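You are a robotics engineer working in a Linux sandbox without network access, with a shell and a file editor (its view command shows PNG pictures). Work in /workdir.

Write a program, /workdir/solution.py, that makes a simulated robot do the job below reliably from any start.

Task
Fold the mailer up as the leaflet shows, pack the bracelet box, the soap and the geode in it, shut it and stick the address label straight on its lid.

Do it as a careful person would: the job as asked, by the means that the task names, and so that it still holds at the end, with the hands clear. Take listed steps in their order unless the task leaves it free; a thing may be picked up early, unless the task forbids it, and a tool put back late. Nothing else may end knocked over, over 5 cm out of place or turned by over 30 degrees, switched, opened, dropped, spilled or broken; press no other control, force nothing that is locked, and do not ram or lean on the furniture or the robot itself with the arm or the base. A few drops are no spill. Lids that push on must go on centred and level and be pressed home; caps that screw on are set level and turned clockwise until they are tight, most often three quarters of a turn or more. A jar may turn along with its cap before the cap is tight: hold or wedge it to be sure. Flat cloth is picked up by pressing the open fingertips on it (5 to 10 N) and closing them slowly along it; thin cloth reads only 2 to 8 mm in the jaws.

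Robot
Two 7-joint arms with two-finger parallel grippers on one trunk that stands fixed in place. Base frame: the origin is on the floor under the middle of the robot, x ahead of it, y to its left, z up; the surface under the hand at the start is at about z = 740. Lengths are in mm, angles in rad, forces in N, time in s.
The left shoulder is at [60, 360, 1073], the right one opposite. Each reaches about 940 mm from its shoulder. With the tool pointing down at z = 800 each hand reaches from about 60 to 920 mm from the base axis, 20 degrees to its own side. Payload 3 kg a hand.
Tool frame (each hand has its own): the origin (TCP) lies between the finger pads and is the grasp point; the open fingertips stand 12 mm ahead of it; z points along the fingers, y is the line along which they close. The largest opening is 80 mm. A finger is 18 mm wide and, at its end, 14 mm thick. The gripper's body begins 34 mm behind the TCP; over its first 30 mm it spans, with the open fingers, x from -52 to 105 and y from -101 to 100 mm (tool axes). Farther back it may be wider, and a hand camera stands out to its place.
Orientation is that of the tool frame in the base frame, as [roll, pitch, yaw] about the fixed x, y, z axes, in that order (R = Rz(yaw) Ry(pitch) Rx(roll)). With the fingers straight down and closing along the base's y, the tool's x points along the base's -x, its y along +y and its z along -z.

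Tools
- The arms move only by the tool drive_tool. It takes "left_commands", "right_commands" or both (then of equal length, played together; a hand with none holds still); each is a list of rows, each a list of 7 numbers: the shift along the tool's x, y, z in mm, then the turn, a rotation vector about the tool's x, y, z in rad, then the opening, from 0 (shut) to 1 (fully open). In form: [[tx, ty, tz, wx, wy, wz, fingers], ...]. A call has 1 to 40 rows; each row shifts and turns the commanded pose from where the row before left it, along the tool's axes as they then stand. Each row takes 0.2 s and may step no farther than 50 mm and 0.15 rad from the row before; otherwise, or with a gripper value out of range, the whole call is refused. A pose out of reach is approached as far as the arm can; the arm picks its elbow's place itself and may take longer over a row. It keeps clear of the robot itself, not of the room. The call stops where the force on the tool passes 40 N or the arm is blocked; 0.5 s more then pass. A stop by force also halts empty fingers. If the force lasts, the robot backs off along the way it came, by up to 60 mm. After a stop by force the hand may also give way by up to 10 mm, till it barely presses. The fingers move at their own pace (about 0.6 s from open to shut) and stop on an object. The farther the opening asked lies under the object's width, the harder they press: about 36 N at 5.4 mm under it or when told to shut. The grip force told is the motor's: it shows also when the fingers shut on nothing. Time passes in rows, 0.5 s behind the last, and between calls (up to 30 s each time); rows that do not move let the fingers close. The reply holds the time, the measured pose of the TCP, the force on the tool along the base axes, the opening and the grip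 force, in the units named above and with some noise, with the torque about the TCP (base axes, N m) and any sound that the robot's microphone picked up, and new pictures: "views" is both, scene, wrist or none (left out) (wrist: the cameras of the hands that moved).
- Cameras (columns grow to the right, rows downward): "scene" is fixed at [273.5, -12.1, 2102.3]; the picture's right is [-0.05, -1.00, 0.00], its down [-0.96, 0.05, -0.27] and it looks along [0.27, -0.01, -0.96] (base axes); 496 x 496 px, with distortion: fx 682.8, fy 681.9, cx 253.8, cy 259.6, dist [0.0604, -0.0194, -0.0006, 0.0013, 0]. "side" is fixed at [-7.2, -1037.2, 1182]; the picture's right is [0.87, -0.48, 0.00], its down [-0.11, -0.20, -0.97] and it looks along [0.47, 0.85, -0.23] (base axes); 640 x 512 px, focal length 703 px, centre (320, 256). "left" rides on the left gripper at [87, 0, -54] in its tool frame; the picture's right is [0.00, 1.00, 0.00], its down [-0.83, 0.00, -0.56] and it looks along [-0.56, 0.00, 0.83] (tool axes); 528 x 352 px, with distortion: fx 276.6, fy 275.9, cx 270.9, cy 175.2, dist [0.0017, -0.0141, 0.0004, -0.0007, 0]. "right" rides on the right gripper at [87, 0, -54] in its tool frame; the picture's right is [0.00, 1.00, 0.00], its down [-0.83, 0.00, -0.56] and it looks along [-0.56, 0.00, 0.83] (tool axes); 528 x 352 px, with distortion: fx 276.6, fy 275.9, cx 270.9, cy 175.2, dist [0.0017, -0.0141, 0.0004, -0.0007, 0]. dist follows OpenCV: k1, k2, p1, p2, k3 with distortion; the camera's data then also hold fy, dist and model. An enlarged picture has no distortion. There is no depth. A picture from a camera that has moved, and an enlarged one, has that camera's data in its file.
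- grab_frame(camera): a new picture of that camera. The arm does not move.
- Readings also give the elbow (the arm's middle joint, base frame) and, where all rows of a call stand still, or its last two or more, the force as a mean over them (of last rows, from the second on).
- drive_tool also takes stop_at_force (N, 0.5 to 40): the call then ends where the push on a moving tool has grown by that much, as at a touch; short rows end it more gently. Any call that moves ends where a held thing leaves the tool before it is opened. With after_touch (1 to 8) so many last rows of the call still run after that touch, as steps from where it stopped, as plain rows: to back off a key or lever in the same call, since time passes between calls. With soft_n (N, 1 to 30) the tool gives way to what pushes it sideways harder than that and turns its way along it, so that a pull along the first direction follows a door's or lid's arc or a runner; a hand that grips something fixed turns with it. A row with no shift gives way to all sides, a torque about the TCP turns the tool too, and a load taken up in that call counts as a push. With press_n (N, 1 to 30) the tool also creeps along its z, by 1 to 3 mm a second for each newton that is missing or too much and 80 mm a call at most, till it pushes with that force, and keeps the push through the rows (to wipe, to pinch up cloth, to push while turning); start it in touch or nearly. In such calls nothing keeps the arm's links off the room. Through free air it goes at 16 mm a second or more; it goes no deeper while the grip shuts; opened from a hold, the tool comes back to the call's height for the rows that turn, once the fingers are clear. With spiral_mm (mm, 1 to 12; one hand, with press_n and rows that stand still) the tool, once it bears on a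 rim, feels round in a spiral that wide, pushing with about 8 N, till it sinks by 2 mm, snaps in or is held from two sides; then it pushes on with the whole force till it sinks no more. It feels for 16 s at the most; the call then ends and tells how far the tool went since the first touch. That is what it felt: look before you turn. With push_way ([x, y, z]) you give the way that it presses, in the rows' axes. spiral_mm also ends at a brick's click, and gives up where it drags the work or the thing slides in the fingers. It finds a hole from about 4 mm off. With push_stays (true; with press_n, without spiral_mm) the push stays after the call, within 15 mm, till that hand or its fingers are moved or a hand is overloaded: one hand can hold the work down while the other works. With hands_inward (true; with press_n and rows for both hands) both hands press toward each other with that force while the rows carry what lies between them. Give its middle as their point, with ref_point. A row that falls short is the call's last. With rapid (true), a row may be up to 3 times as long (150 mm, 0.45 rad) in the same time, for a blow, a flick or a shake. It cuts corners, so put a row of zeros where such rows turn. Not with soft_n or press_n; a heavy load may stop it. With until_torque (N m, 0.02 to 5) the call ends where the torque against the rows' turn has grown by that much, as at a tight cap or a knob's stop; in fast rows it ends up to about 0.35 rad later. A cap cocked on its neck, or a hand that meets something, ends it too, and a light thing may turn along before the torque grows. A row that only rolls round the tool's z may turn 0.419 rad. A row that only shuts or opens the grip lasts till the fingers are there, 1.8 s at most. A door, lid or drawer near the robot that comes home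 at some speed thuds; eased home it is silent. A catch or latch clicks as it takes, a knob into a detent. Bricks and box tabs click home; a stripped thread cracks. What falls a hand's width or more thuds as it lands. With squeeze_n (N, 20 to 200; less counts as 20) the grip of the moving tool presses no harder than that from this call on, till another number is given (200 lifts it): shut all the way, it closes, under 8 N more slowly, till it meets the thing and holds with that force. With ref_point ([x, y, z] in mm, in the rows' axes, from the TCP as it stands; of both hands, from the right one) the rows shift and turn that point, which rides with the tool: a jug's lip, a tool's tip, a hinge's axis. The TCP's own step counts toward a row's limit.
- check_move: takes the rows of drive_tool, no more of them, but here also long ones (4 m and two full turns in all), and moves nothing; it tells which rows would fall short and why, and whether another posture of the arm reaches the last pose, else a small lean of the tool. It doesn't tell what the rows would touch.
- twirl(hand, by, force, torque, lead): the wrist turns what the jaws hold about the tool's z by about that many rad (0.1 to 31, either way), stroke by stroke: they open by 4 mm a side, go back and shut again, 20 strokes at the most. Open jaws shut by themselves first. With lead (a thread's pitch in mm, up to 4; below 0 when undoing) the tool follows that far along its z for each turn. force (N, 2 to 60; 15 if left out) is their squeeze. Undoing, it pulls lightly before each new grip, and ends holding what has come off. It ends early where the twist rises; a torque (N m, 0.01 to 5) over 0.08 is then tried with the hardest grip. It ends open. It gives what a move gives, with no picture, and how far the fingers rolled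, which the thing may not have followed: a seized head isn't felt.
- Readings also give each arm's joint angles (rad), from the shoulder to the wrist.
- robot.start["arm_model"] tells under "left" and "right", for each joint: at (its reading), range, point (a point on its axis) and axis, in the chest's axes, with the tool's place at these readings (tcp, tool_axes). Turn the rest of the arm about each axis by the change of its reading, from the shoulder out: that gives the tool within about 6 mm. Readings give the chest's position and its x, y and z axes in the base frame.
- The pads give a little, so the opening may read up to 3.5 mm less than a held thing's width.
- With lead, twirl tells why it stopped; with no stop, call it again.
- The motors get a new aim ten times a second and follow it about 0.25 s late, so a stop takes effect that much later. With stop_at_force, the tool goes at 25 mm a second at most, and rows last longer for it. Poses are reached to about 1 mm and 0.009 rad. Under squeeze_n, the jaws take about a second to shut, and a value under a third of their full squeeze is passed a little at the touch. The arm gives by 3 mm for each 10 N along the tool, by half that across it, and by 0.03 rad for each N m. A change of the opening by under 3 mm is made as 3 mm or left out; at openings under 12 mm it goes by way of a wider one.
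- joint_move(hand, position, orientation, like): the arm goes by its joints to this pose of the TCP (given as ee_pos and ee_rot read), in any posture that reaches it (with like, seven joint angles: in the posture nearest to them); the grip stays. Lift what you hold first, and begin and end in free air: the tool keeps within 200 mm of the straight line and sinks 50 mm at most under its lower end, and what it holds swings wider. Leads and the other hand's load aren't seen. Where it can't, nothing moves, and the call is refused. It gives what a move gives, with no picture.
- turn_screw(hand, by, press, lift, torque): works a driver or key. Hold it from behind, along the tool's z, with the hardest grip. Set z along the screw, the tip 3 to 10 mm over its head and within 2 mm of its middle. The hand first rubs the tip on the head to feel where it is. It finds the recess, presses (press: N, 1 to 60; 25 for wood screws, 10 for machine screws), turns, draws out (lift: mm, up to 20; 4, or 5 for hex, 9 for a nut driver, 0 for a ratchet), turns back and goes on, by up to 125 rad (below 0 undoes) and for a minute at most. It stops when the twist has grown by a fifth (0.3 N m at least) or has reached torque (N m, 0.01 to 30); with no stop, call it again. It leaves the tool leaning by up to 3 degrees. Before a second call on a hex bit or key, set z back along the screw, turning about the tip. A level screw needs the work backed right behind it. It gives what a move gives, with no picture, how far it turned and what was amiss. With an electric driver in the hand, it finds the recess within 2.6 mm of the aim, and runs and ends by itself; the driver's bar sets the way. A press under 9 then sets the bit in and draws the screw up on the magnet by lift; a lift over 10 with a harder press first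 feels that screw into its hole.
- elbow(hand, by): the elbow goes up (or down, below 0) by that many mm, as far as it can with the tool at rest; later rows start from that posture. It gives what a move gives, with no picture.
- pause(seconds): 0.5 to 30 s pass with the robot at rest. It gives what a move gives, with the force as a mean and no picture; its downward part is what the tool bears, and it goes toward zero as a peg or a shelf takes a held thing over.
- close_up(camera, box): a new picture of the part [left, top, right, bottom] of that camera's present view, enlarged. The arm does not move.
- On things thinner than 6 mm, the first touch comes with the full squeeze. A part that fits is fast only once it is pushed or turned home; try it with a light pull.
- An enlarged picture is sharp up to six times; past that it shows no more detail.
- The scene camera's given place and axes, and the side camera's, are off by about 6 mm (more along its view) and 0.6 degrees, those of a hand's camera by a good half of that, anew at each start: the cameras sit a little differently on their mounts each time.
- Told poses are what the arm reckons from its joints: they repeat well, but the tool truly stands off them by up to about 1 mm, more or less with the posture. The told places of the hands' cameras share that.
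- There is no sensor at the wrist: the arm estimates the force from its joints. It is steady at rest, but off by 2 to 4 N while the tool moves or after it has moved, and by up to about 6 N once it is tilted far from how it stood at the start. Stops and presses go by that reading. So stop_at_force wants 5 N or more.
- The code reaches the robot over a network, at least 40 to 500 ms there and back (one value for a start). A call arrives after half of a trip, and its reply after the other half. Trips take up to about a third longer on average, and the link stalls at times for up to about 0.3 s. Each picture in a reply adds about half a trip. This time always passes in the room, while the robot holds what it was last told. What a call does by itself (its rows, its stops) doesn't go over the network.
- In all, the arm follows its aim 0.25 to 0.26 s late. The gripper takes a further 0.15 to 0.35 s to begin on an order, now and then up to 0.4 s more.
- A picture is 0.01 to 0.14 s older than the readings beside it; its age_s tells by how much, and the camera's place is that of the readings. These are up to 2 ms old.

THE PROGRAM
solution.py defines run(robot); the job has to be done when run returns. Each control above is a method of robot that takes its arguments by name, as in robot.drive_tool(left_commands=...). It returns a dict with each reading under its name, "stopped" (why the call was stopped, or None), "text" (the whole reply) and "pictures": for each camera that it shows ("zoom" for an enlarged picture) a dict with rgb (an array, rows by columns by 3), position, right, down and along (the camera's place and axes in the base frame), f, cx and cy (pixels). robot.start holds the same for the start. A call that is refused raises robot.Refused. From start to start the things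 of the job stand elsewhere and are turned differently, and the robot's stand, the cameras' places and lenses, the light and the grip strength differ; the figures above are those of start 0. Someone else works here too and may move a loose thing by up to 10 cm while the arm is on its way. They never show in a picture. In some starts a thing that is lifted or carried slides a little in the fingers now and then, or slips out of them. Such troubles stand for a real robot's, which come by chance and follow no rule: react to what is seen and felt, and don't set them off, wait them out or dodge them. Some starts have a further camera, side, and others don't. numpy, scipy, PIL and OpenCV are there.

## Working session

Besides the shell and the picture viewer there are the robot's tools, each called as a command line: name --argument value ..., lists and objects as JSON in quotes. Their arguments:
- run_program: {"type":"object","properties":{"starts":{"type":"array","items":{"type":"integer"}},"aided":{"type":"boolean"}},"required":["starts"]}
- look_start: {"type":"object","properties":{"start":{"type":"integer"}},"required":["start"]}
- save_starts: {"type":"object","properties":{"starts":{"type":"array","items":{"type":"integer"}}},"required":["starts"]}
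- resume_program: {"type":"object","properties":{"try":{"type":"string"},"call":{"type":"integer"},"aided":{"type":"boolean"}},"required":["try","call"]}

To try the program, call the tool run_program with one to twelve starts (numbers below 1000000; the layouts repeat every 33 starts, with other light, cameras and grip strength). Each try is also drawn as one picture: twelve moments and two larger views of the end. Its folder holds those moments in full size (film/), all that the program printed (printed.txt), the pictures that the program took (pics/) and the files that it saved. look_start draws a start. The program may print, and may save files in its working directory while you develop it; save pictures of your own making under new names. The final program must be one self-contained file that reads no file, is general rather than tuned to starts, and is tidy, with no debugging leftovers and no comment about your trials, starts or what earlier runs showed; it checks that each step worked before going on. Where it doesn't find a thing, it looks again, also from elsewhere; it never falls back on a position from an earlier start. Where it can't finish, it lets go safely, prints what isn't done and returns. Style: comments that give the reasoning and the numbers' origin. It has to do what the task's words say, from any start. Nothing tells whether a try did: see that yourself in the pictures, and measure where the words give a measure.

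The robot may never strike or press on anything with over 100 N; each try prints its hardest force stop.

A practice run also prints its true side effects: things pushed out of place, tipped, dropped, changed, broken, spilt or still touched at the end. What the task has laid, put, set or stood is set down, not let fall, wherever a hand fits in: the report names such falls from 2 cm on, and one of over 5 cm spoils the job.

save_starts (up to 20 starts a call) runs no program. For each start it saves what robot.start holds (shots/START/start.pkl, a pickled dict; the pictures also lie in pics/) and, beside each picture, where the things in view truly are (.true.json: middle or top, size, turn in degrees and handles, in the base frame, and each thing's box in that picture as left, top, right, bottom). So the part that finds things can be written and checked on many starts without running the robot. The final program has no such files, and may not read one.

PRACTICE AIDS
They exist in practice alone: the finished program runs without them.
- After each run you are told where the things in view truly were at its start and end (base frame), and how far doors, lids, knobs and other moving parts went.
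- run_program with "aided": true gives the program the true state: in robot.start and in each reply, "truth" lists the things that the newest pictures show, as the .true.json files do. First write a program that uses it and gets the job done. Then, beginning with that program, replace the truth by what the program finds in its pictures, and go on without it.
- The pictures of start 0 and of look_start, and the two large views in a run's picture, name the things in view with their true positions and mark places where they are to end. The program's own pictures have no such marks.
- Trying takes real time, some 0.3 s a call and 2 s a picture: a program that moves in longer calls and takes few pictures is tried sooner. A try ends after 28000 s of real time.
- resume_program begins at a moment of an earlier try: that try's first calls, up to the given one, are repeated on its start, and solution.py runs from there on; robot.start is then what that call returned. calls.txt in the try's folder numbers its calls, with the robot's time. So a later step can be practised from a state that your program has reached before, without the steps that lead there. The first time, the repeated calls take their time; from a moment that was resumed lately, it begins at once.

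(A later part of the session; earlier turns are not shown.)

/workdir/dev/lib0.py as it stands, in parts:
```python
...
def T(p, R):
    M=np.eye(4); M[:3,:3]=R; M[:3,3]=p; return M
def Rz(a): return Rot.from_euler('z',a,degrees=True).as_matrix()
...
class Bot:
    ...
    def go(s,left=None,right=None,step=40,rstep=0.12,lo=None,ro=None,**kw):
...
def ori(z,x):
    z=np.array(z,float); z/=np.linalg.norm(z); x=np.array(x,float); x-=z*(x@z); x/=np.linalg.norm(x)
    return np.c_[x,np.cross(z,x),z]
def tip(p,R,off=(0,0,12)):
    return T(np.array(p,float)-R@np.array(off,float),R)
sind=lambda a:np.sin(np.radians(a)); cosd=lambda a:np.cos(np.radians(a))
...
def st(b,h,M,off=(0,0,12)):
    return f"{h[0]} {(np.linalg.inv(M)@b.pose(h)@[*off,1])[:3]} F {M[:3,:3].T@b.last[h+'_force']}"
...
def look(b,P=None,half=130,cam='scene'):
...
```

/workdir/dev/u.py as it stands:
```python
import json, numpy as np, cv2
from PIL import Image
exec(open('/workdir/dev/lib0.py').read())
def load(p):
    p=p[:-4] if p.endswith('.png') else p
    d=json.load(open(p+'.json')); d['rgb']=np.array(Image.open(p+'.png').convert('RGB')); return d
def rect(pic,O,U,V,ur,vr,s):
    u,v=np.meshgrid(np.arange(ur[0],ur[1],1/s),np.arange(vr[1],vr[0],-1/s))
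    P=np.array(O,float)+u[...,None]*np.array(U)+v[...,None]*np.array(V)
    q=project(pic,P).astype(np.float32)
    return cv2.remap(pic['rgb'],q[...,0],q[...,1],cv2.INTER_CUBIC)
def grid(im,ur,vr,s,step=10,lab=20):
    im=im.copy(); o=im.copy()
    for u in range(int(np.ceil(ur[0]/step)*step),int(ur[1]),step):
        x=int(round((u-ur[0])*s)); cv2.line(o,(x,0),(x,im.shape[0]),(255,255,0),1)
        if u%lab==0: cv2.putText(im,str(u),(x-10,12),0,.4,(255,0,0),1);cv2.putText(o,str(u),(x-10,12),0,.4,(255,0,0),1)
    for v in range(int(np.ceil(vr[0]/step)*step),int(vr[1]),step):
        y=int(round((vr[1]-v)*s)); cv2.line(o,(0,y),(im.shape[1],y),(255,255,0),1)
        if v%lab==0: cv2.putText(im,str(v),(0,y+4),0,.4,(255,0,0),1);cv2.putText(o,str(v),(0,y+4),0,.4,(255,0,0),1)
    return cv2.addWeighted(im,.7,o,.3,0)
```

run_program --starts '[7]' --aided true

```text
start 7: the program ran to its end; ended at 65 s after 32 calls; force stops 1, the hardest at 50 N; side effects: none; picture: runs/013_start7/film.png
truly, at the start (base frame, mm): mailer middle [502.0, -34.0, 741.0], turned -98.0 degrees; bracelet box middle [523.0, 309.0, 749.0], turned 108.0 degrees; mailer inside top [506.0, -35.0, 743.0], turned -98.0 degrees; soap middle [631.0, 192.0, 749.0], turned 11.0 degrees; geode middle [740.0, 96.0, 749.0], turned 101.0 degrees; address label middle [480.0, -433.0, 815.0], turned -118.0 degrees; mailer right back ear middle [568.0, -158.0, 741.0], turned to 0.0 degrees (shut 90.0, open 0.0); mailer right lid wing middle [652.0, -159.0, 741.0], turned to 0.0 degrees (shut 90.0, open 0.0); mailer left inner wall middle [527.0, 151.0, 741.0], turned to 0.0 degrees (shut 90.0, open 0.0); mailer left back ear middle [598.0, 67.0, 741.0], turned to 0.0 degrees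 (shut 90.0, open 0.0); mailer left wall top middle [523.0, 119.0, 741.0], turned to 0.0 degrees (shut 90.0, open 0.0); mailer left lid wing middle [680.0, 46.0, 741.0], turned to 0.0 degrees (shut 90.0, open 0.0); mailer right outer wall middle [486.0, -156.0, 741.0], turned to -0.0 degrees (shut 90.0, open 0.0); mailer right wall top middle [481.0, -188.0, 741.0], turned to 0.0 degrees (shut 90.0, open 0.0); mailer right inner wall middle [477.0, -219.0, 741.0], turned to 0.0 degrees (shut 90.0, open 0.0); mailer left outer wall middle [519.0, 87.0, 741.0], turned to -0.0 degrees (shut 90.0, open 0.0)
truly, at the end (base frame, mm): mailer middle [498.0, -38.0, 742.0], turned -98.0 degrees; bracelet box middle [523.0, 309.0, 749.0], turned 108.0 degrees; mailer inside top [502.0, -39.0, 743.0], turned -98.0 degrees; soap middle [631.0, 192.0, 749.0], turned 11.0 degrees; geode middle [740.0, 96.0, 749.0], turned 101.0 degrees; address label middle [480.0, -433.0, 815.0], turned -118.0 degrees; mailer left inner wall middle [525.0, 143.0, 755.0], turned to 25.8 degrees (shut 90.0, open 0.0); mailer right inner wall middle [471.0, -221.0, 753.0], turned to 24.8 degrees (shut 90.0, open 0.0); mailer right wall top middle [475.0, -192.0, 742.0], turned to -1.4 degrees (shut 90.0, open 0.0); mailer left wall top middle [521.0, 115.0, 742.0], turned to 1.3 degrees (shut 90.0, open 0.0); mailer right outer wall middle [480.0, -160.0, 742.0], turned to 0.1 degrees (shut 90.0, open 0.0); mailer left outer wall middle [516.0, 83.0, 742.0], turned to 0.1 degrees (shut 90.0, open 0.0); mailer right back ear middle [562.0, -163.0, 742.0], turned to 0.0 degrees (shut 90.0, open 0.0); mailer right front ear middle [401.0, -139.0, 742.0], turned to 0.0 degrees (shut 90.0, open 0.0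); mailer left back ear middle [595.0, 62.0, 742.0], turned to 0.0 degrees (shut 90.0, open 0.0); mailer left front ear middle [434.0, 86.0, 742.0], turned to 0.2 degrees (shut 90.0, open 0.0)
truly, parts that move: mailer right back ear turns from 90 (shut) to 0 (open) degrees: 0 at the start, 0 to 0 on the way, 0 at the end; mailer right lid wing turns from 90 (shut) to 0 (open) degrees: 0 at the start, 0 to 0 on the way, 0 at the end; mailer left inner wall turns from 90 (shut) to 0 (open) degrees: 0 at the start, 0 to 46.7 on the way, 25.8 at the end; mailer left back ear turns from 90 (shut) to 0 (open) degrees: 0 at the start, 0 to 0 on the way, 0 at the end; mailer left wall top turns from 90 (shut) to 0 (open) degrees: 0 at the start, -0.6 to 9.5 on the way, 1.3 at the end; mailer left lid wing turns from 90 (shut) to 0 (open) degrees: 0 at the start, 0 to 0 on the way, 0 at the end; mailer right outer wall turns from 90 (shut) to 0 (open) degrees: -0 at the start, -0.1 to 1.1 on the way, 0.1 at the end; mailer right wall top turns from 90 (shut) to 0 (open) degrees: 0 at the start, -1.4 to 9.3 on the way, -1.4 at the end
sq l [-227.1    0.7    0.5] F [-8.   1.   0.4] [227.1  -0.4   0.5] F [ 8.3 -1.2  0.4]  [([502.0, -34.0, 742.0], -98.0, 0)]
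8 l [-226.4    0.7    7.1] F [-10.7   2.1   0. ] [226.3  -0.4   7. ] F [11.  -0.4 -0.2] li=2 lo=0 lt=3 ri=2 ro=1 rt=2 [([502.0, -34.0, 742.0], -98.0, 0)]
20 l [-223.     0.5   21.1] F [-15.7   2.2   3.7] [222.6  -0.4  20.3] F [14.8  0.4  2. ] li=11 lt=10 ri=10 rt=9 [([502.0, -33.0, 741.0], -98.0, 0)]
40 l [-206.5    0.9   43.9] F [-12.5  -1.7  10.8] [205.2  -0.3  43.8] F [13.1 -2.3 12. ] li=47 lt=4 ri=48 rt=3 [([503.0, -33.0, 742.0], -98.0, 0)]
70 l [-174.7    0.1   70.1] F [-0.9  1.8  0.8] [174.8  -0.1  69.9] F [ 0.5 -0.8 -0.9] li=25 lt=-1 ri=24 rt=-1 [([502.0, -33.0, 742.0], -98.0, 0)]
free l [-234.7    0.2   70.1] F [-0.7  1.3  0.7] [235.3   0.   69.7] F [ 0.2  0.4 -0.7] li=25 lt=-1 ri=24 rt=-1 [([502.0, -33.0, 742.0], -98.0, 0)]
STOP stopped in row 5 (right hand): the force on the tool passed its limit 
190 l [-212.7    2.7   33.4] F [-0.1  1.3 -0.7] [211.1   2.2  34.4] F [ 0.8 -0.6  0.6] li=26 lt=1 ri=25 rt=-1 [([498.0, -38.0, 742.0], -98.0, 0)]
150 l [-150.1    0.1   54.9] F [-0.7  0.8 -0.1] [149.8   0.6  54.8] F [2.1 0.8 0.8] li=26 lt=1 ri=25 rt=-1 [([498.0, -38.0, 742.0], -98.0, 0)]
104 l [-104.6    0.4   75.2] F [-1.7  0.2 -0.7] [103.6   0.4  75.2] F [0.7 1.8 0.5] li=26 lt=1 ri=25 rt=-1 [([498.0, -38.0, 742.0], -98.0, 0)]
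190 l [-190.9    0.3   75.1] F [1.1 0.9 0. ] [190.1  -0.2  75.1] F [ 0.4 -0.7  1. ] li=26 lt=1 ri=25 rt=-1 [([498.0, -38.0, 742.0], -98.0, 0)]
85 l [-86.1   0.1  75.1] F [-0.5  0.4  0.7] [86.   0.4 74.8] F [ 0.6 -0.4 -0.1] li=26 lt=1 ri=25 rt=-1 [([498.0, -38.0, 742.0], -98.0, 0)]
170 l [-170.8    0.4   74.9] F [-1.1  0.8  0.6] [170.6   0.3  74.9] F [-2.2  0.2  0.8] li=26 lt=1 ri=25 rt=-1 [([498.0, -38.0, 742.0], -98.0, 0)]
30s l [-170.8    0.4   74.9] F [-1.1  0.8  0.6] [170.6   0.3  74.9] F [-2.2  0.2  0.8] li=26 lt=1 ri=25 rt=-1 [([498.0, -38.0, 742.0], -98.0, 0)]
```

```bash
cd /workdir
grep -n close_up runs/013_start7/calls.txt | head -7; cat > dev/e4.py <<'E'
def run(robot):
    b=Bot(robot); M=T([502,-33,740],Rz(-98))
    RL=ori([0.15,0,-1],[-1,0,0]); RR=ori([-1,0,-1],[-1,0,1])
    b.truth['mailer']={'centre':[502,-33,780]}
    def rep(t): print(t,st(b,'right',M),look(b,cam='side',half=150))
    b.go(left=M@tip([-50,0,70],RL),right=M@tip([245,0,70],ori([0,0,-1],[-1,0,0])),lo=70,ro=0)
    b.go(left=M@tip([-50,0,10],RL),right=M@tip([235,0,20],RR))
    b.go(left=M@tip([-50,0,-2],RL),right=M@tip([225,0,8],RR),step=3)
    P=lambda a,r: M@tip([93+r*cosd(a)+9*sind(a),0,r*sind(a)+2-7*cosd(a)],RR)
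    b.go(right=M@tip([200,0,8],RR),step=5); rep('under')
    b.go(right=[P(a,104) for a in (10,20,30,40)],step=10); rep(40)
    b.go(right=[P(a,95) for a in (50,60)],step=10); rep(60)
    b.go(right=[P(a,95) for a in (40,20,10)],step=15); rep('free')
    b.go(right=[P(a,50) for a in (30,50,70,90)],step=10); rep(90)
    b.go(right=[P(a,50) for a in (70,50,30)],step=15); rep('free')
    RR=ori([-0.5,0,-1],[-1,0,1])
    b.go(right=[P(a,75) for a in (35,50,70,90,110)],step=10); rep(110)
    b.go(right=[P(a,75) for a in (90,70,50)],step=15); rep('free')
    b.go(right=[P(a,75) for a in (70,90,110,125)],step=10); rep(125)
    b.go(right=[P(a,75) for a in (110,90,70,50)],step=15); rep('free')
    robot.pause(seconds=30); rep('30s')
E
cat dev/lib0.py dev/e4.py > solution.py; sed -n 12,18p runs/013_start7/calls.txt
```

```text
6:6 7.8 s close_up
8:8 9.3 s close_up
10:10 10.5 s close_up
12:12 12.2 s close_up
14:14 14.3 s close_up
16:16 15.6 s close_up
20:20 21.7 s close_up
12 12.2 s close_up
13 14.2 s drive_tool
14 14.3 s close_up
15 15.5 s drive_tool
16 15.6 s close_up
17 19.1 s drive_tool
18 19.9 s drive_tool
```

resume_program --try "013_start7" --call 15 --aided true

```text
start 7: the program ran to its end; ended at 80 s after 36 calls; force stops 1, the hardest at 40 N; side effects: mailer is still touched; picture: runs/014_start7/film.png
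truly, at the start (base frame, mm): mailer middle [502.0, -34.0, 741.0], turned -98.0 degrees; bracelet box middle [523.0, 309.0, 749.0], turned 108.0 degrees; mailer inside top [506.0, -35.0, 743.0], turned -98.0 degrees; soap middle [631.0, 192.0, 749.0], turned 11.0 degrees; geode middle [740.0, 96.0, 749.0], turned 101.0 degrees; address label middle [480.0, -433.0, 815.0], turned -118.0 degrees; mailer right back ear middle [568.0, -158.0, 741.0], turned to 0.0 degrees (shut 90.0, open 0.0); mailer right lid wing middle [652.0, -159.0, 741.0], turned to 0.0 degrees (shut 90.0, open 0.0); mailer left inner wall middle [527.0, 151.0, 741.0], turned to 0.0 degrees (shut 90.0, open 0.0); mailer left back ear middle [598.0, 67.0, 741.0], turned to 0.0 degrees (shut 90.0, open 0.0); mailer left wall top middle [523.0, 119.0, 741.0], turned to 0.0 degrees (shut 90.0, open 0.0); mailer left lid wing middle [680.0, 46.0, 741.0], turned to 0.0 degrees (shut 90.0, open 0.0); mailer right outer wall middle [486.0, -156.0, 741.0], turned to -0.0 degrees (shut 90.0, open 0.0); mailer right wall top middle [481.0, -188.0, 741.0], turned to 0.0 degrees (shut 90.0, open 0.0); mailer right inner wall middle [477.0, -219.0, 741.0], turned to 0.0 degrees (shut 90.0, open 0.0); mailer left outer wall middle [519.0, 87.0, 741.0], turned to -0.0 degrees (shut 90.0, open 0.0)
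truly, at the end (base frame, mm): mailer middle [524.0, 66.0, 741.0], turned -104.0 degrees; bracelet box middle [523.0, 309.0, 749.0], turned 108.0 degrees; soap middle [643.0, 219.0, 749.0], turned 3.0 degrees; geode middle [769.0, 122.0, 749.0], turned 37.0 degrees; address label middle [480.0, -433.0, 815.0], turned -118.0 degrees; mailer right outer wall middle [495.0, -51.0, 753.0], turned to 23.2 degrees (shut 90.0, open 0.0); mailer right inner wall middle [483.0, -100.0, 789.0], turned to 25.3 degrees (shut 90.0, open 0.0); mailer front wall middle [443.0, 86.0, 742.0], turned to 0.1 degrees (shut 90.0, open 0.0); mailer back wall middle [604.0, 46.0, 742.0], turned to 0.0 degrees (shut 90.0, open 0.0); mailer right wall top middle [488.0, -79.0, 766.0], turned to 1.2 degrees (shut 90.0, open 0.0); mailer right front ear middle [417.0, -25.0, 742.0], turned to 0.0 degrees (shut 90.0, open 0.0); mailer right back ear middle [576.0, -64.0, 742.0], turned to 0.0 degrees (shut 90.0, open 0.0); mailer left outer wall middle [553.0, 185.0, 742.0], turned to 0.1 degrees (shut 90.0, open 0.0); mailer lid middle [683.0, 27.0, 742.0], turned to -0.0 degrees (shut 90.0, open 0.0); mailer right lid wing middle [659.0, -74.0, 742.0], turned to 0.0 degrees (shut 90.0, open 0.0); mailer left front ear middle [472.0, 196.0, 742.0], turned to 0.8 degrees (shut 90.0, open 0.0)
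truly, parts that move: mailer right back ear turns from 90 (shut) to 0 (open) degrees: 0 at the start, 0 to 0 on the way, 0 at the end; mailer right lid wing turns from 90 (shut) to 0 (open) degrees: 0 at the start, 0 to 0 on the way, 0 at the end; mailer left inner wall turns from 90 (shut) to 0 (open) degrees: 0 at the start, 0 to 46.7 on the way, 25.2 at the end; mailer left back ear turns from 90 (shut) to 0 (open) degrees: 0 at the start, 0 to 0.9 on the way, 0.8 at the end; mailer left wall top turns from 90 (shut) to 0 (open) degrees: 0 at the start, -0.6 to 9.5 on the way, -0.6 at the end; mailer left lid wing turns from 90 (shut) to 0 (open) degrees: 0 at the start, 0 to 0 on the way, 0 at the end; mailer right outer wall turns from 90 (shut) to 0 (open) degrees: -0 at the start, -0.1 to 50.7 on the way, 23.2 at the end; mailer right wall top turns from 90 (shut) to 0 (open) degrees: 0 at the start, -0.7 to 10.5 on the way, 1.2 at the end
under r [202.3  -0.3   8.4] F [ 5.5 -2.4  2.3] lt=-1 ri=28 rt=1 [([502.0, -33.0, 741.0], -98.0, 0)]
40 r [178.6  -1.   63.5] F [1. 0. 0.] lt=-1 ri=49 ro=15 rt=10 [([502.0, -33.0, 741.0], -98.0, 0)]
60 r [147.6  -0.5  80.4] F [ 1.9 -2.   0.1] lt=-1 ri=50 ro=36 rt=10 [([502.0, -33.0, 741.0], -98.0, 0)]
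free r [188.   -0.5  11.4] F [-0.7 -1.6  0.5] lt=-1 ri=25 ro=15 rt=1 [([502.0, -33.0, 741.0], -98.0, 0)]
STOP stopped in row 5 (left hand): the force on the tool passed its limit a
90 r [154.9  -0.5  18.7] F [-0.6 -1.8  1.2] lbe=0 lo=1 ri=28 ro=22 rt=2 [([505.0, -25.0, 742.0], -98.0, 0)]
free r [141.9   0.5  20.8] F [-1.  -0.2  1.3] lbe=1 lfe=1 lo=1 ri=26 ro=24 rt=2 [([508.0, -11.0, 742.0], -99.0, 0)]
110 r [76.8 -0.2 74.6] F [ 2.3 -1.4 -1.2] lbe=1 lfe=1 ri=35 ro=51 rt=6 [([516.0, 32.0, 742.0], -102.0, 0)]
free r [149.2   0.5  54.7] F [-1.2  0.   0.8] lbe=1 lfe=1 ri=25 ro=23 rt=1 [([516.0, 32.0, 741.0], -102.0, 0)]
125 r [58.7  0.2 67.4] F [ 1.1 -0.7  1.7] ri=33 ro=40 rt=4 [([524.0, 66.0, 742.0], -104.0, 0)]
free r [149.2   0.1  55. ] F [-1.2  0.2  0. ] ri=25 ro=23 rt=1 [([524.0, 66.0, 741.0], -104.0, 0)]
30s r [149.2   0.1  55. ] F [-1.2  0.2  0. ] ri=25 ro=23 rt=1 [([524.0, 66.0, 741.0], -104.0, 0)]
```

```bash
cd /workdir
cat > dev/e4.py <<'E'
def run(robot):
    b=Bot(robot); M=T([502,-33,740],Rz(-98))
    RL=ori([0.25,0,-1],[-1,0,0]); R=lambda t: ori([-sind(t),0,-cosd(t)],[-1,0,1])
    b.truth['mailer']={'centre':[502,-33,780]}
    def rep(t): print(t,st(b,'right',M),look(b,cam='side',half=150))
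    b.go(left=M@tip([-80,0,70],RL),right=M@tip([245,0,70],R(0)),lo=70,ro=0)
    b.go(left=M@tip([-80,0,10],RL),right=M@tip([235,0,20],R(45)))
    b.go(left=M@tip([-80,0,-2],RL),right=M@tip([225,0,8],R(45)),step=3)
    P=lambda a,r,t=45: M@tip([93+r*cosd(a),0,r*sind(a)],R(t))
    b.go(right=M@tip([203,0,8],R(45)),step=5)
    b.go(right=[P(a,106) for a in (10,20,30,40)]+[P(a,97) for a in (50,60,70,80,90)],step=10); rep(90)
    b.go(right=[P(a,95) for a in (70,50,30)],step=15); rep('free')
    b.go(right=[P(a,95) for a in (50,70,90,105,120)],step=15); rep(120)
    b.go(right=[P(a,95) for a in (100,80,60,40)],step=15); rep('free')
    b.go(right=[P(a,92) for a in (60,80,100,120,135,145)],step=15); rep(145)
    b.go(right=[P(a,92) for a in (120,100,80,60)],step=15); rep('free')
    b.go(right=[P(a,92) for a in (80,100,120,135,145)],step=15)
    b.go(right=[P(150,80,30),P(155,70,20),P(160,60,10)],step=8); rep(160)
    b.go(right=[P(168,55,10)],step=4,stop_at_force=15); rep(168)
    b.go(right=[P(140,70,30),P(110,80),P(80,80),P(50,90)],step=15); rep('free')
    robot.pause(seconds=30); rep('30s')
E
cat dev/lib0.py dev/e4.py > solution.py
```

```text
(no output)
```

resume_program --try "013_start7" --call 15 --aided true

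```text
start 7: the program ran to its end; ended at 89 s after 35 calls; force stops 0; side effects: mailer left side is still touched; picture: runs/015_start7/film.png
truly, at the start (base frame, mm): mailer middle [502.0, -34.0, 741.0], turned -98.0 degrees; bracelet box middle [523.0, 309.0, 749.0], turned 108.0 degrees; mailer inside top [506.0, -35.0, 743.0], turned -98.0 degrees; soap middle [631.0, 192.0, 749.0], turned 11.0 degrees; geode middle [740.0, 96.0, 749.0], turned 101.0 degrees; address label middle [480.0, -433.0, 815.0], turned -118.0 degrees; mailer right back ear middle [568.0, -158.0, 741.0], turned to 0.0 degrees (shut 90.0, open 0.0); mailer right lid wing middle [652.0, -159.0, 741.0], turned to 0.0 degrees (shut 90.0, open 0.0); mailer left inner wall middle [527.0, 151.0, 741.0], turned to 0.0 degrees (shut 90.0, open 0.0); mailer left back ear middle [598.0, 67.0, 741.0], turned to 0.0 degrees (shut 90.0, open 0.0); mailer left wall top middle [523.0, 119.0, 741.0], turned to 0.0 degrees (shut 90.0, open 0.0); mailer left lid wing middle [680.0, 46.0, 741.0], turned to 0.0 degrees (shut 90.0, open 0.0); mailer right outer wall middle [486.0, -156.0, 741.0], turned to -0.0 degrees (shut 90.0, open 0.0); mailer right wall top middle [481.0, -188.0, 741.0], turned to 0.0 degrees (shut 90.0, open 0.0); mailer right inner wall middle [477.0, -219.0, 741.0], turned to 0.0 degrees (shut 90.0, open 0.0); mailer left outer wall middle [519.0, 87.0, 741.0], turned to -0.0 degrees (shut 90.0, open 0.0)
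truly, at the end (base frame, mm): mailer middle [502.0, -40.0, 741.0], turned -98.0 degrees; bracelet box middle [523.0, 309.0, 749.0], turned 108.0 degrees; mailer inside top [506.0, -41.0, 743.0], turned -98.0 degrees; soap middle [631.0, 192.0, 749.0], turned 11.0 degrees; geode middle [740.0, 96.0, 749.0], turned 101.0 degrees; address label middle [480.0, -433.0, 815.0], turned -118.0 degrees; mailer left outer wall middle [518.0, 81.0, 742.0], turned to 0.1 degrees (shut 90.0, open 0.0); mailer right wall top middle [488.0, -139.0, 801.0], turned to 56.8 degrees (shut 90.0, open 0.0); mailer left wall top middle [523.0, 113.0, 742.0], turned to -0.6 degrees (shut 90.0, open 0.0); mailer right outer wall middle [488.0, -137.0, 770.0], turned to 80.9 degrees (shut 90.0, open 0.0); mailer right inner wall middle [491.0, -119.0, 826.0], turned to -9.0 degrees (shut 90.0, open 0.0); mailer left back ear middle [598.0, 61.0, 742.0], turned to 1.2 degrees (shut 90.0, open 0.0); mailer left front ear middle [436.0, 84.0, 742.0], turned to 1.2 degrees (shut 90.0, open 0.0); mailer left inner wall middle [527.0, 142.0, 753.0], turned to 25.2 degrees (shut 90.0, open 0.0); mailer right front ear middle [405.0, -141.0, 742.0], turned to 0.0 degrees (shut 90.0, open 0.0); mailer right back ear middle [567.0, -164.0, 742.0], turned to 0.0 degrees (shut 90.0, open 0.0)
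truly, parts that move: mailer right back ear turns from 90 (shut) to 0 (open) degrees: 0 at the start, 0 to 0 on the way, 0 at the end; mailer right lid wing turns from 90 (shut) to 0 (open) degrees: 0 at the start, 0 to 0 on the way, 0 at the end; mailer left inner wall turns from 90 (shut) to 0 (open) degrees: 0 at the start, 0 to 25.2 on the way, 25.2 at the end; mailer left back ear turns from 90 (shut) to 0 (open) degrees: 0 at the start, 0 to 1.2 on the way, 1.2 at the end; mailer left wall top turns from 90 (shut) to 0 (open) degrees: 0 at the start, -0.6 to 0 on the way, -0.6 at the end; mailer left lid wing turns from 90 (shut) to 0 (open) degrees: 0 at the start, 0 to 0 on the way, 0 at the end; mailer right outer wall turns from 90 (shut) to 0 (open) degrees: -0 at the start, -0 to 140 on the way, 80.9 at the end; mailer right wall top turns from 90 (shut) to 0 (open) degrees: 0 at the start, -0.7 to 98.4 on the way, 56.8 at the end
90 r [92.6 -0.7 96.1] F [ 1.7 -1.   1.3] lbe=1 lfe=1 li=25 lo=1 lt=-1 ri=40 ro=76 rt=7 [([502.0, -33.0, 742.0], -98.0, 0)]
free r [174.5  -0.3  46.8] F [-0.9 -1.5  0.7] lbe=1 lfe=1 li=25 lo=1 lt=-1 ri=25 ro=36 rt=1 [([503.0, -33.0, 741.0], -98.0, 0)]
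120 r [44.7 -1.3 80.8] F [-1.1 -2.5  1.4] lbe=1 lfe=1 li=25 lo=1 lt=-1 ri=34 ro=111 rt=5 [([503.0, -33.0, 741.0], -98.0, 0)]
free r [165.7  -0.1  60. ] F [-0.7 -2.  -0.8] lbe=1 lfe=1 li=25 lo=1 lt=-1 ri=26 ro=55 rt=2 [([503.0, -33.0, 741.0], -98.0, 0)]
145 r [17.8 -1.3 51.7] F [-0.1 -2.2  1.9] lbe=1 lfe=1 li=25 lo=1 lt=-1 ri=33 ro=140 rt=6 [([503.0, -33.0, 741.0], -98.0, 0)]
free r [139.   -0.4  79.5] F [-1.  -1.6  1.2] lbe=1 lfe=1 li=25 lo=1 lt=-1 ri=26 ro=71 rt=2 [([503.0, -33.0, 741.0], -98.0, 0)]
160 r [28.7  1.7 31.3] F [-14.2   0.2  21.4] lbe=1 lfe=1 li=25 lo=1 lt=-1 ri=-26 ro=138 rt=98 [([502.0, -35.0, 741.0], -98.0, 0)]
STOP stopped in row 3 (right hand): the force on the tool changed by as muc
168 r [28.9  3.4 31.3] F [-1.3 -0.9  6.2] lbe=1 lfe=1 li=25 lo=0 lt=-1 ri=-13 ro=139 rt=85 [([503.0, -38.0, 741.0], -98.0, 0)]
free r [151.6  -0.9  67. ] F [-0.9  0.1 -0.1] lbe=1 lfe=1 li=25 lt=-1 ri=-9 ro=81 rt=57 [([502.0, -40.0, 741.0], -98.0, 0)]
30s r [151.6  -0.9  67. ] F [-0.9  0.1 -0.1] lbe=1 lfe=1 li=25 lt=-1 ri=-9 ro=81 rt=57 [([502.0, -40.0, 741.0], -98.0, 0)]
```

```bash
cd /workdir
grep close_up runs/015_start7/calls.txt | tr '\n' ';'; cat > dev/e4.py <<'E'
def run(robot):
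    b=Bot(robot); M=T([502,-33,740],Rz(-98)); b.open['right']=0
    R=lambda t: ori([-sind(t),0,-cosd(t)],[-1,0,1])
    b.truth['mailer']={'centre':[502,-33,780]}
    b.r.start.setdefault('pictures',{})
    def rep(t): print(t,b.last['time'],look(b,cam='side',half=150))
    P=lambda a,r,t=45: M@tip([93+r*cosd(a),0,r*sind(a)],R(t))
    fw=[P(a,92) for a in (80,100,120,135,143)]; bk=[P(a,92) for a in (120,100,80,60)]
    for i in range(3):
        b.go(right=fw+bk,step=35); rep('cycle')
    for w in (5,15,30):
        b.go(right=fw,step=35); robot.pause(seconds=w); rep('held')
        b.go(right=bk,step=35); rep(w)
    robot.pause(seconds=30); rep('30s')
E
cat dev/lib0.py dev/e4.py > solution.py
```

```text
6 7.8 s close_up;8 9.3 s close_up;10 10.5 s close_up;12 12.2 s close_up;14 14.3 s close_up;22 28.9 s close_up;25 31.8 s close_up;28 35.4 s close_up;31 38.8 s close_up;34 43.1 s close_up;37 46.5 s close_up;41 52.2 s close_up;44 54.1 s close_up;47 57.7 s close_up;50 88.8 s close_up;
```

resume_program --try "015_start7" --call 36 --aided true

```text
start 7: the program ran to its end; ended at 151 s after 23 calls; force stops 0; side effects: mailer is still touched; picture: runs/016_start7/film.png
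truly, at the start (base frame, mm): mailer middle [502.0, -34.0, 741.0], turned -98.0 degrees; bracelet box middle [523.0, 309.0, 749.0], turned 108.0 degrees; mailer inside top [506.0, -35.0, 743.0], turned -98.0 degrees; soap middle [631.0, 192.0, 749.0], turned 11.0 degrees; geode middle [740.0, 96.0, 749.0], turned 101.0 degrees; address label middle [480.0, -433.0, 815.0], turned -118.0 degrees; mailer right back ear middle [568.0, -158.0, 741.0], turned to 0.0 degrees (shut 90.0, open 0.0); mailer right lid wing middle [652.0, -159.0, 741.0], turned to 0.0 degrees (shut 90.0, open 0.0); mailer left inner wall middle [527.0, 151.0, 741.0], turned to 0.0 degrees (shut 90.0, open 0.0); mailer left back ear middle [598.0, 67.0, 741.0], turned to 0.0 degrees (shut 90.0, open 0.0); mailer left wall top middle [523.0, 119.0, 741.0], turned to 0.0 degrees (shut 90.0, open 0.0); mailer left lid wing middle [680.0, 46.0, 741.0], turned to 0.0 degrees (shut 90.0, open 0.0); mailer right outer wall middle [486.0, -156.0, 741.0], turned to -0.0 degrees (shut 90.0, open 0.0); mailer right wall top middle [481.0, -188.0, 741.0], turned to 0.0 degrees (shut 90.0, open 0.0); mailer right inner wall middle [477.0, -219.0, 741.0], turned to 0.0 degrees (shut 90.0, open 0.0); mailer left outer wall middle [519.0, 87.0, 741.0], turned to -0.0 degrees (shut 90.0, open 0.0)
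truly, at the end (base frame, mm): mailer middle [503.0, -33.0, 741.0], turned -98.0 degrees; bracelet box middle [523.0, 309.0, 749.0], turned 108.0 degrees; mailer inside top [507.0, -34.0, 743.0], turned -98.0 degrees; soap middle [631.0, 192.0, 749.0], turned 11.0 degrees; geode middle [740.0, 96.0, 749.0], turned 101.0 degrees; address label middle [480.0, -433.0, 815.0], turned -118.0 degrees; mailer left outer wall middle [520.0, 88.0, 742.0], turned to 0.7 degrees (shut 90.0, open 0.0); mailer right wall top middle [489.0, -134.0, 803.0], turned to 1.5 degrees (shut 90.0, open 0.0); mailer right inner wall middle [491.0, -124.0, 833.0], turned to 25.7 degrees (shut 90.0, open 0.0); mailer left wall top middle [524.0, 120.0, 742.0], turned to -0.6 degrees (shut 90.0, open 0.0); mailer right outer wall middle [490.0, -130.0, 770.0], turned to 82.4 degrees (shut 90.0, open 0.0); mailer left back ear middle [599.0, 68.0, 742.0], turned to 1.2 degrees (shut 90.0, open 0.0); mailer left front ear middle [438.0, 90.0, 742.0], turned to 1.2 degrees (shut 90.0, open 0.0); mailer left inner wall middle [528.0, 149.0, 754.0], turned to 25.2 degrees (shut 90.0, open 0.0); mailer back wall middle [585.0, -45.0, 741.0], turned to -0.0 degrees (shut 90.0, open 0.0); mailer front wall middle [421.0, -22.0, 742.0], turned to 0.0 degrees (shut 90.0, open 0.0)
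truly, parts that move: mailer right back ear turns from 90 (shut) to 0 (open) degrees: 0 at the start, 0 to 0 on the way, 0 at the end; mailer right lid wing turns from 90 (shut) to 0 (open) degrees: 0 at the start, 0 to 0 on the way, 0 at the end; mailer left inner wall turns from 90 (shut) to 0 (open) degrees: 0 at the start, 0 to 25.2 on the way, 25.2 at the end; mailer left back ear turns from 90 (shut) to 0 (open) degrees: 0 at the start, 0 to 1.2 on the way, 1.2 at the end; mailer left wall top turns from 90 (shut) to 0 (open) degrees: 0 at the start, -0.6 to 0 on the way, -0.6 at the end; mailer left lid wing turns from 90 (shut) to 0 (open) degrees: 0 at the start, 0 to 0 on the way, 0 at the end; mailer right outer wall turns from 90 (shut) to 0 (open) degrees: -0 at the start, -0 to 139.5 on the way, 82.4 at the end; mailer right wall top turns from 90 (shut) to 0 (open) degrees: 0 at the start, -0.7 to 7.3 on the way, 1.5 at the end
cycle 49.0 lbe=1 lfe=1 li=25 lo=1 lt=-1 ri=26 ro=72 rt=2 [([503.0, -33.0, 741.0], -98.0, 0)]
cycle 51.9 lbe=1 lfe=1 li=25 lo=1 lt=-1 ri=26 ro=73 rt=2 [([503.0, -33.0, 741.0], -98.0, 0)]
cycle 54.7 lbe=1 lfe=1 li=25 lo=1 lt=-1 ri=26 ro=74 rt=2 [([503.0, -33.0, 741.0], -98.0, 0)]
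held 56.6 lbe=1 lfe=1 li=25 lo=1 lt=-1 ri=28 ro=139 rt=3 [([503.0, -33.0, 741.0], -98.0, 0)]
5 64.8 lbe=1 lfe=1 li=25 lo=1 lt=-1 ri=26 ro=81 rt=2 [([503.0, -33.0, 741.0], -98.0, 0)]
held 67.4 lbe=1 lfe=1 li=25 lo=1 lt=-1 ri=28 ro=139 rt=3 [([503.0, -33.0, 741.0], -98.0, 0)]
15 84.9 lbe=1 lfe=1 li=25 lo=1 lt=-1 ri=26 ro=82 rt=2 [([503.0, -33.0, 741.0], -98.0, 0)]
held 86.7 lbe=1 lfe=1 li=25 lo=1 lt=-1 ri=30 ro=138 rt=3 [([503.0, -33.0, 741.0], -98.0, 0)]
30 119.9 lbe=1 lfe=1 li=25 lo=1 lt=-1 ri=26 ro=82 rt=2 [([503.0, -33.0, 741.0], -98.0, 0)]
30s 119.9 lbe=1 lfe=1 li=25 lo=1 lt=-1 ri=26 ro=82 rt=2 [([503.0, -33.0, 741.0], -98.0, 0)]
```

save_starts --starts '[12,13,14,15,16,17,18,19]'

```text
shots/12: start.pkl, pics/000_scene.true.json, pics/000_right.true.json, pics/000_left.true.json, pics/000_side.true.json
shots/13: start.pkl, pics/000_scene.true.json, pics/000_right.true.json, pics/000_left.true.json, pics/000_side.true.json
shots/14: start.pkl, pics/000_scene.true.json, pics/000_right.true.json, pics/000_left.true.json, pics/000_side.true.json
shots/15: start.pkl, pics/000_scene.true.json, pics/000_right.true.json, pics/000_left.true.json, pics/000_side.true.json
shots/16: start.pkl, pics/000_scene.true.json, pics/000_right.true.json, pics/000_left.true.json, pics/000_side.true.json
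shots/17: start.pkl, pics/000_scene.true.json, pics/000_right.true.json, pics/000_left.true.json, pics/000_side.true.json
shots/18: start.pkl, pics/000_scene.true.json, pics/000_right.true.json, pics/000_left.true.json, pics/000_side.true.json
shots/19: start.pkl, pics/000_scene.true.json, pics/000_right.true.json, pics/000_left.true.json, pics/000_side.true.json
```

```bash
cd /workdir
python3 - <<'E'
exec(open('/workdir/dev/u.py').read())
import glob
ims=[]
for s in range(20):
    p=load(f'shots/{s}/pics/000_scene'); k=0.32
    im=rect(p,[0,0,740],[0,-1,0],[1,0,0],(-650,650),(150,1150),k).copy()
    px=lambda x,y:(int((650-y)*k),int((1150-x)*k))
    for x in (400,600,800): cv2.line(im,px(x,650),px(x,-650),(255,255,0),1)
    cv2.line(im,px(150,0),px(1150,0),(255,255,0),1)
    cv2.putText(im,str(s),(5,20),0,.7,(255,0,0),2)
    ims.append(im)
Image.fromarray(np.vstack([np.hstack(ims[i:i+4]) for i in range(0,20,4)])).save('pics/m.png')
E
```

```text
(no output)
```

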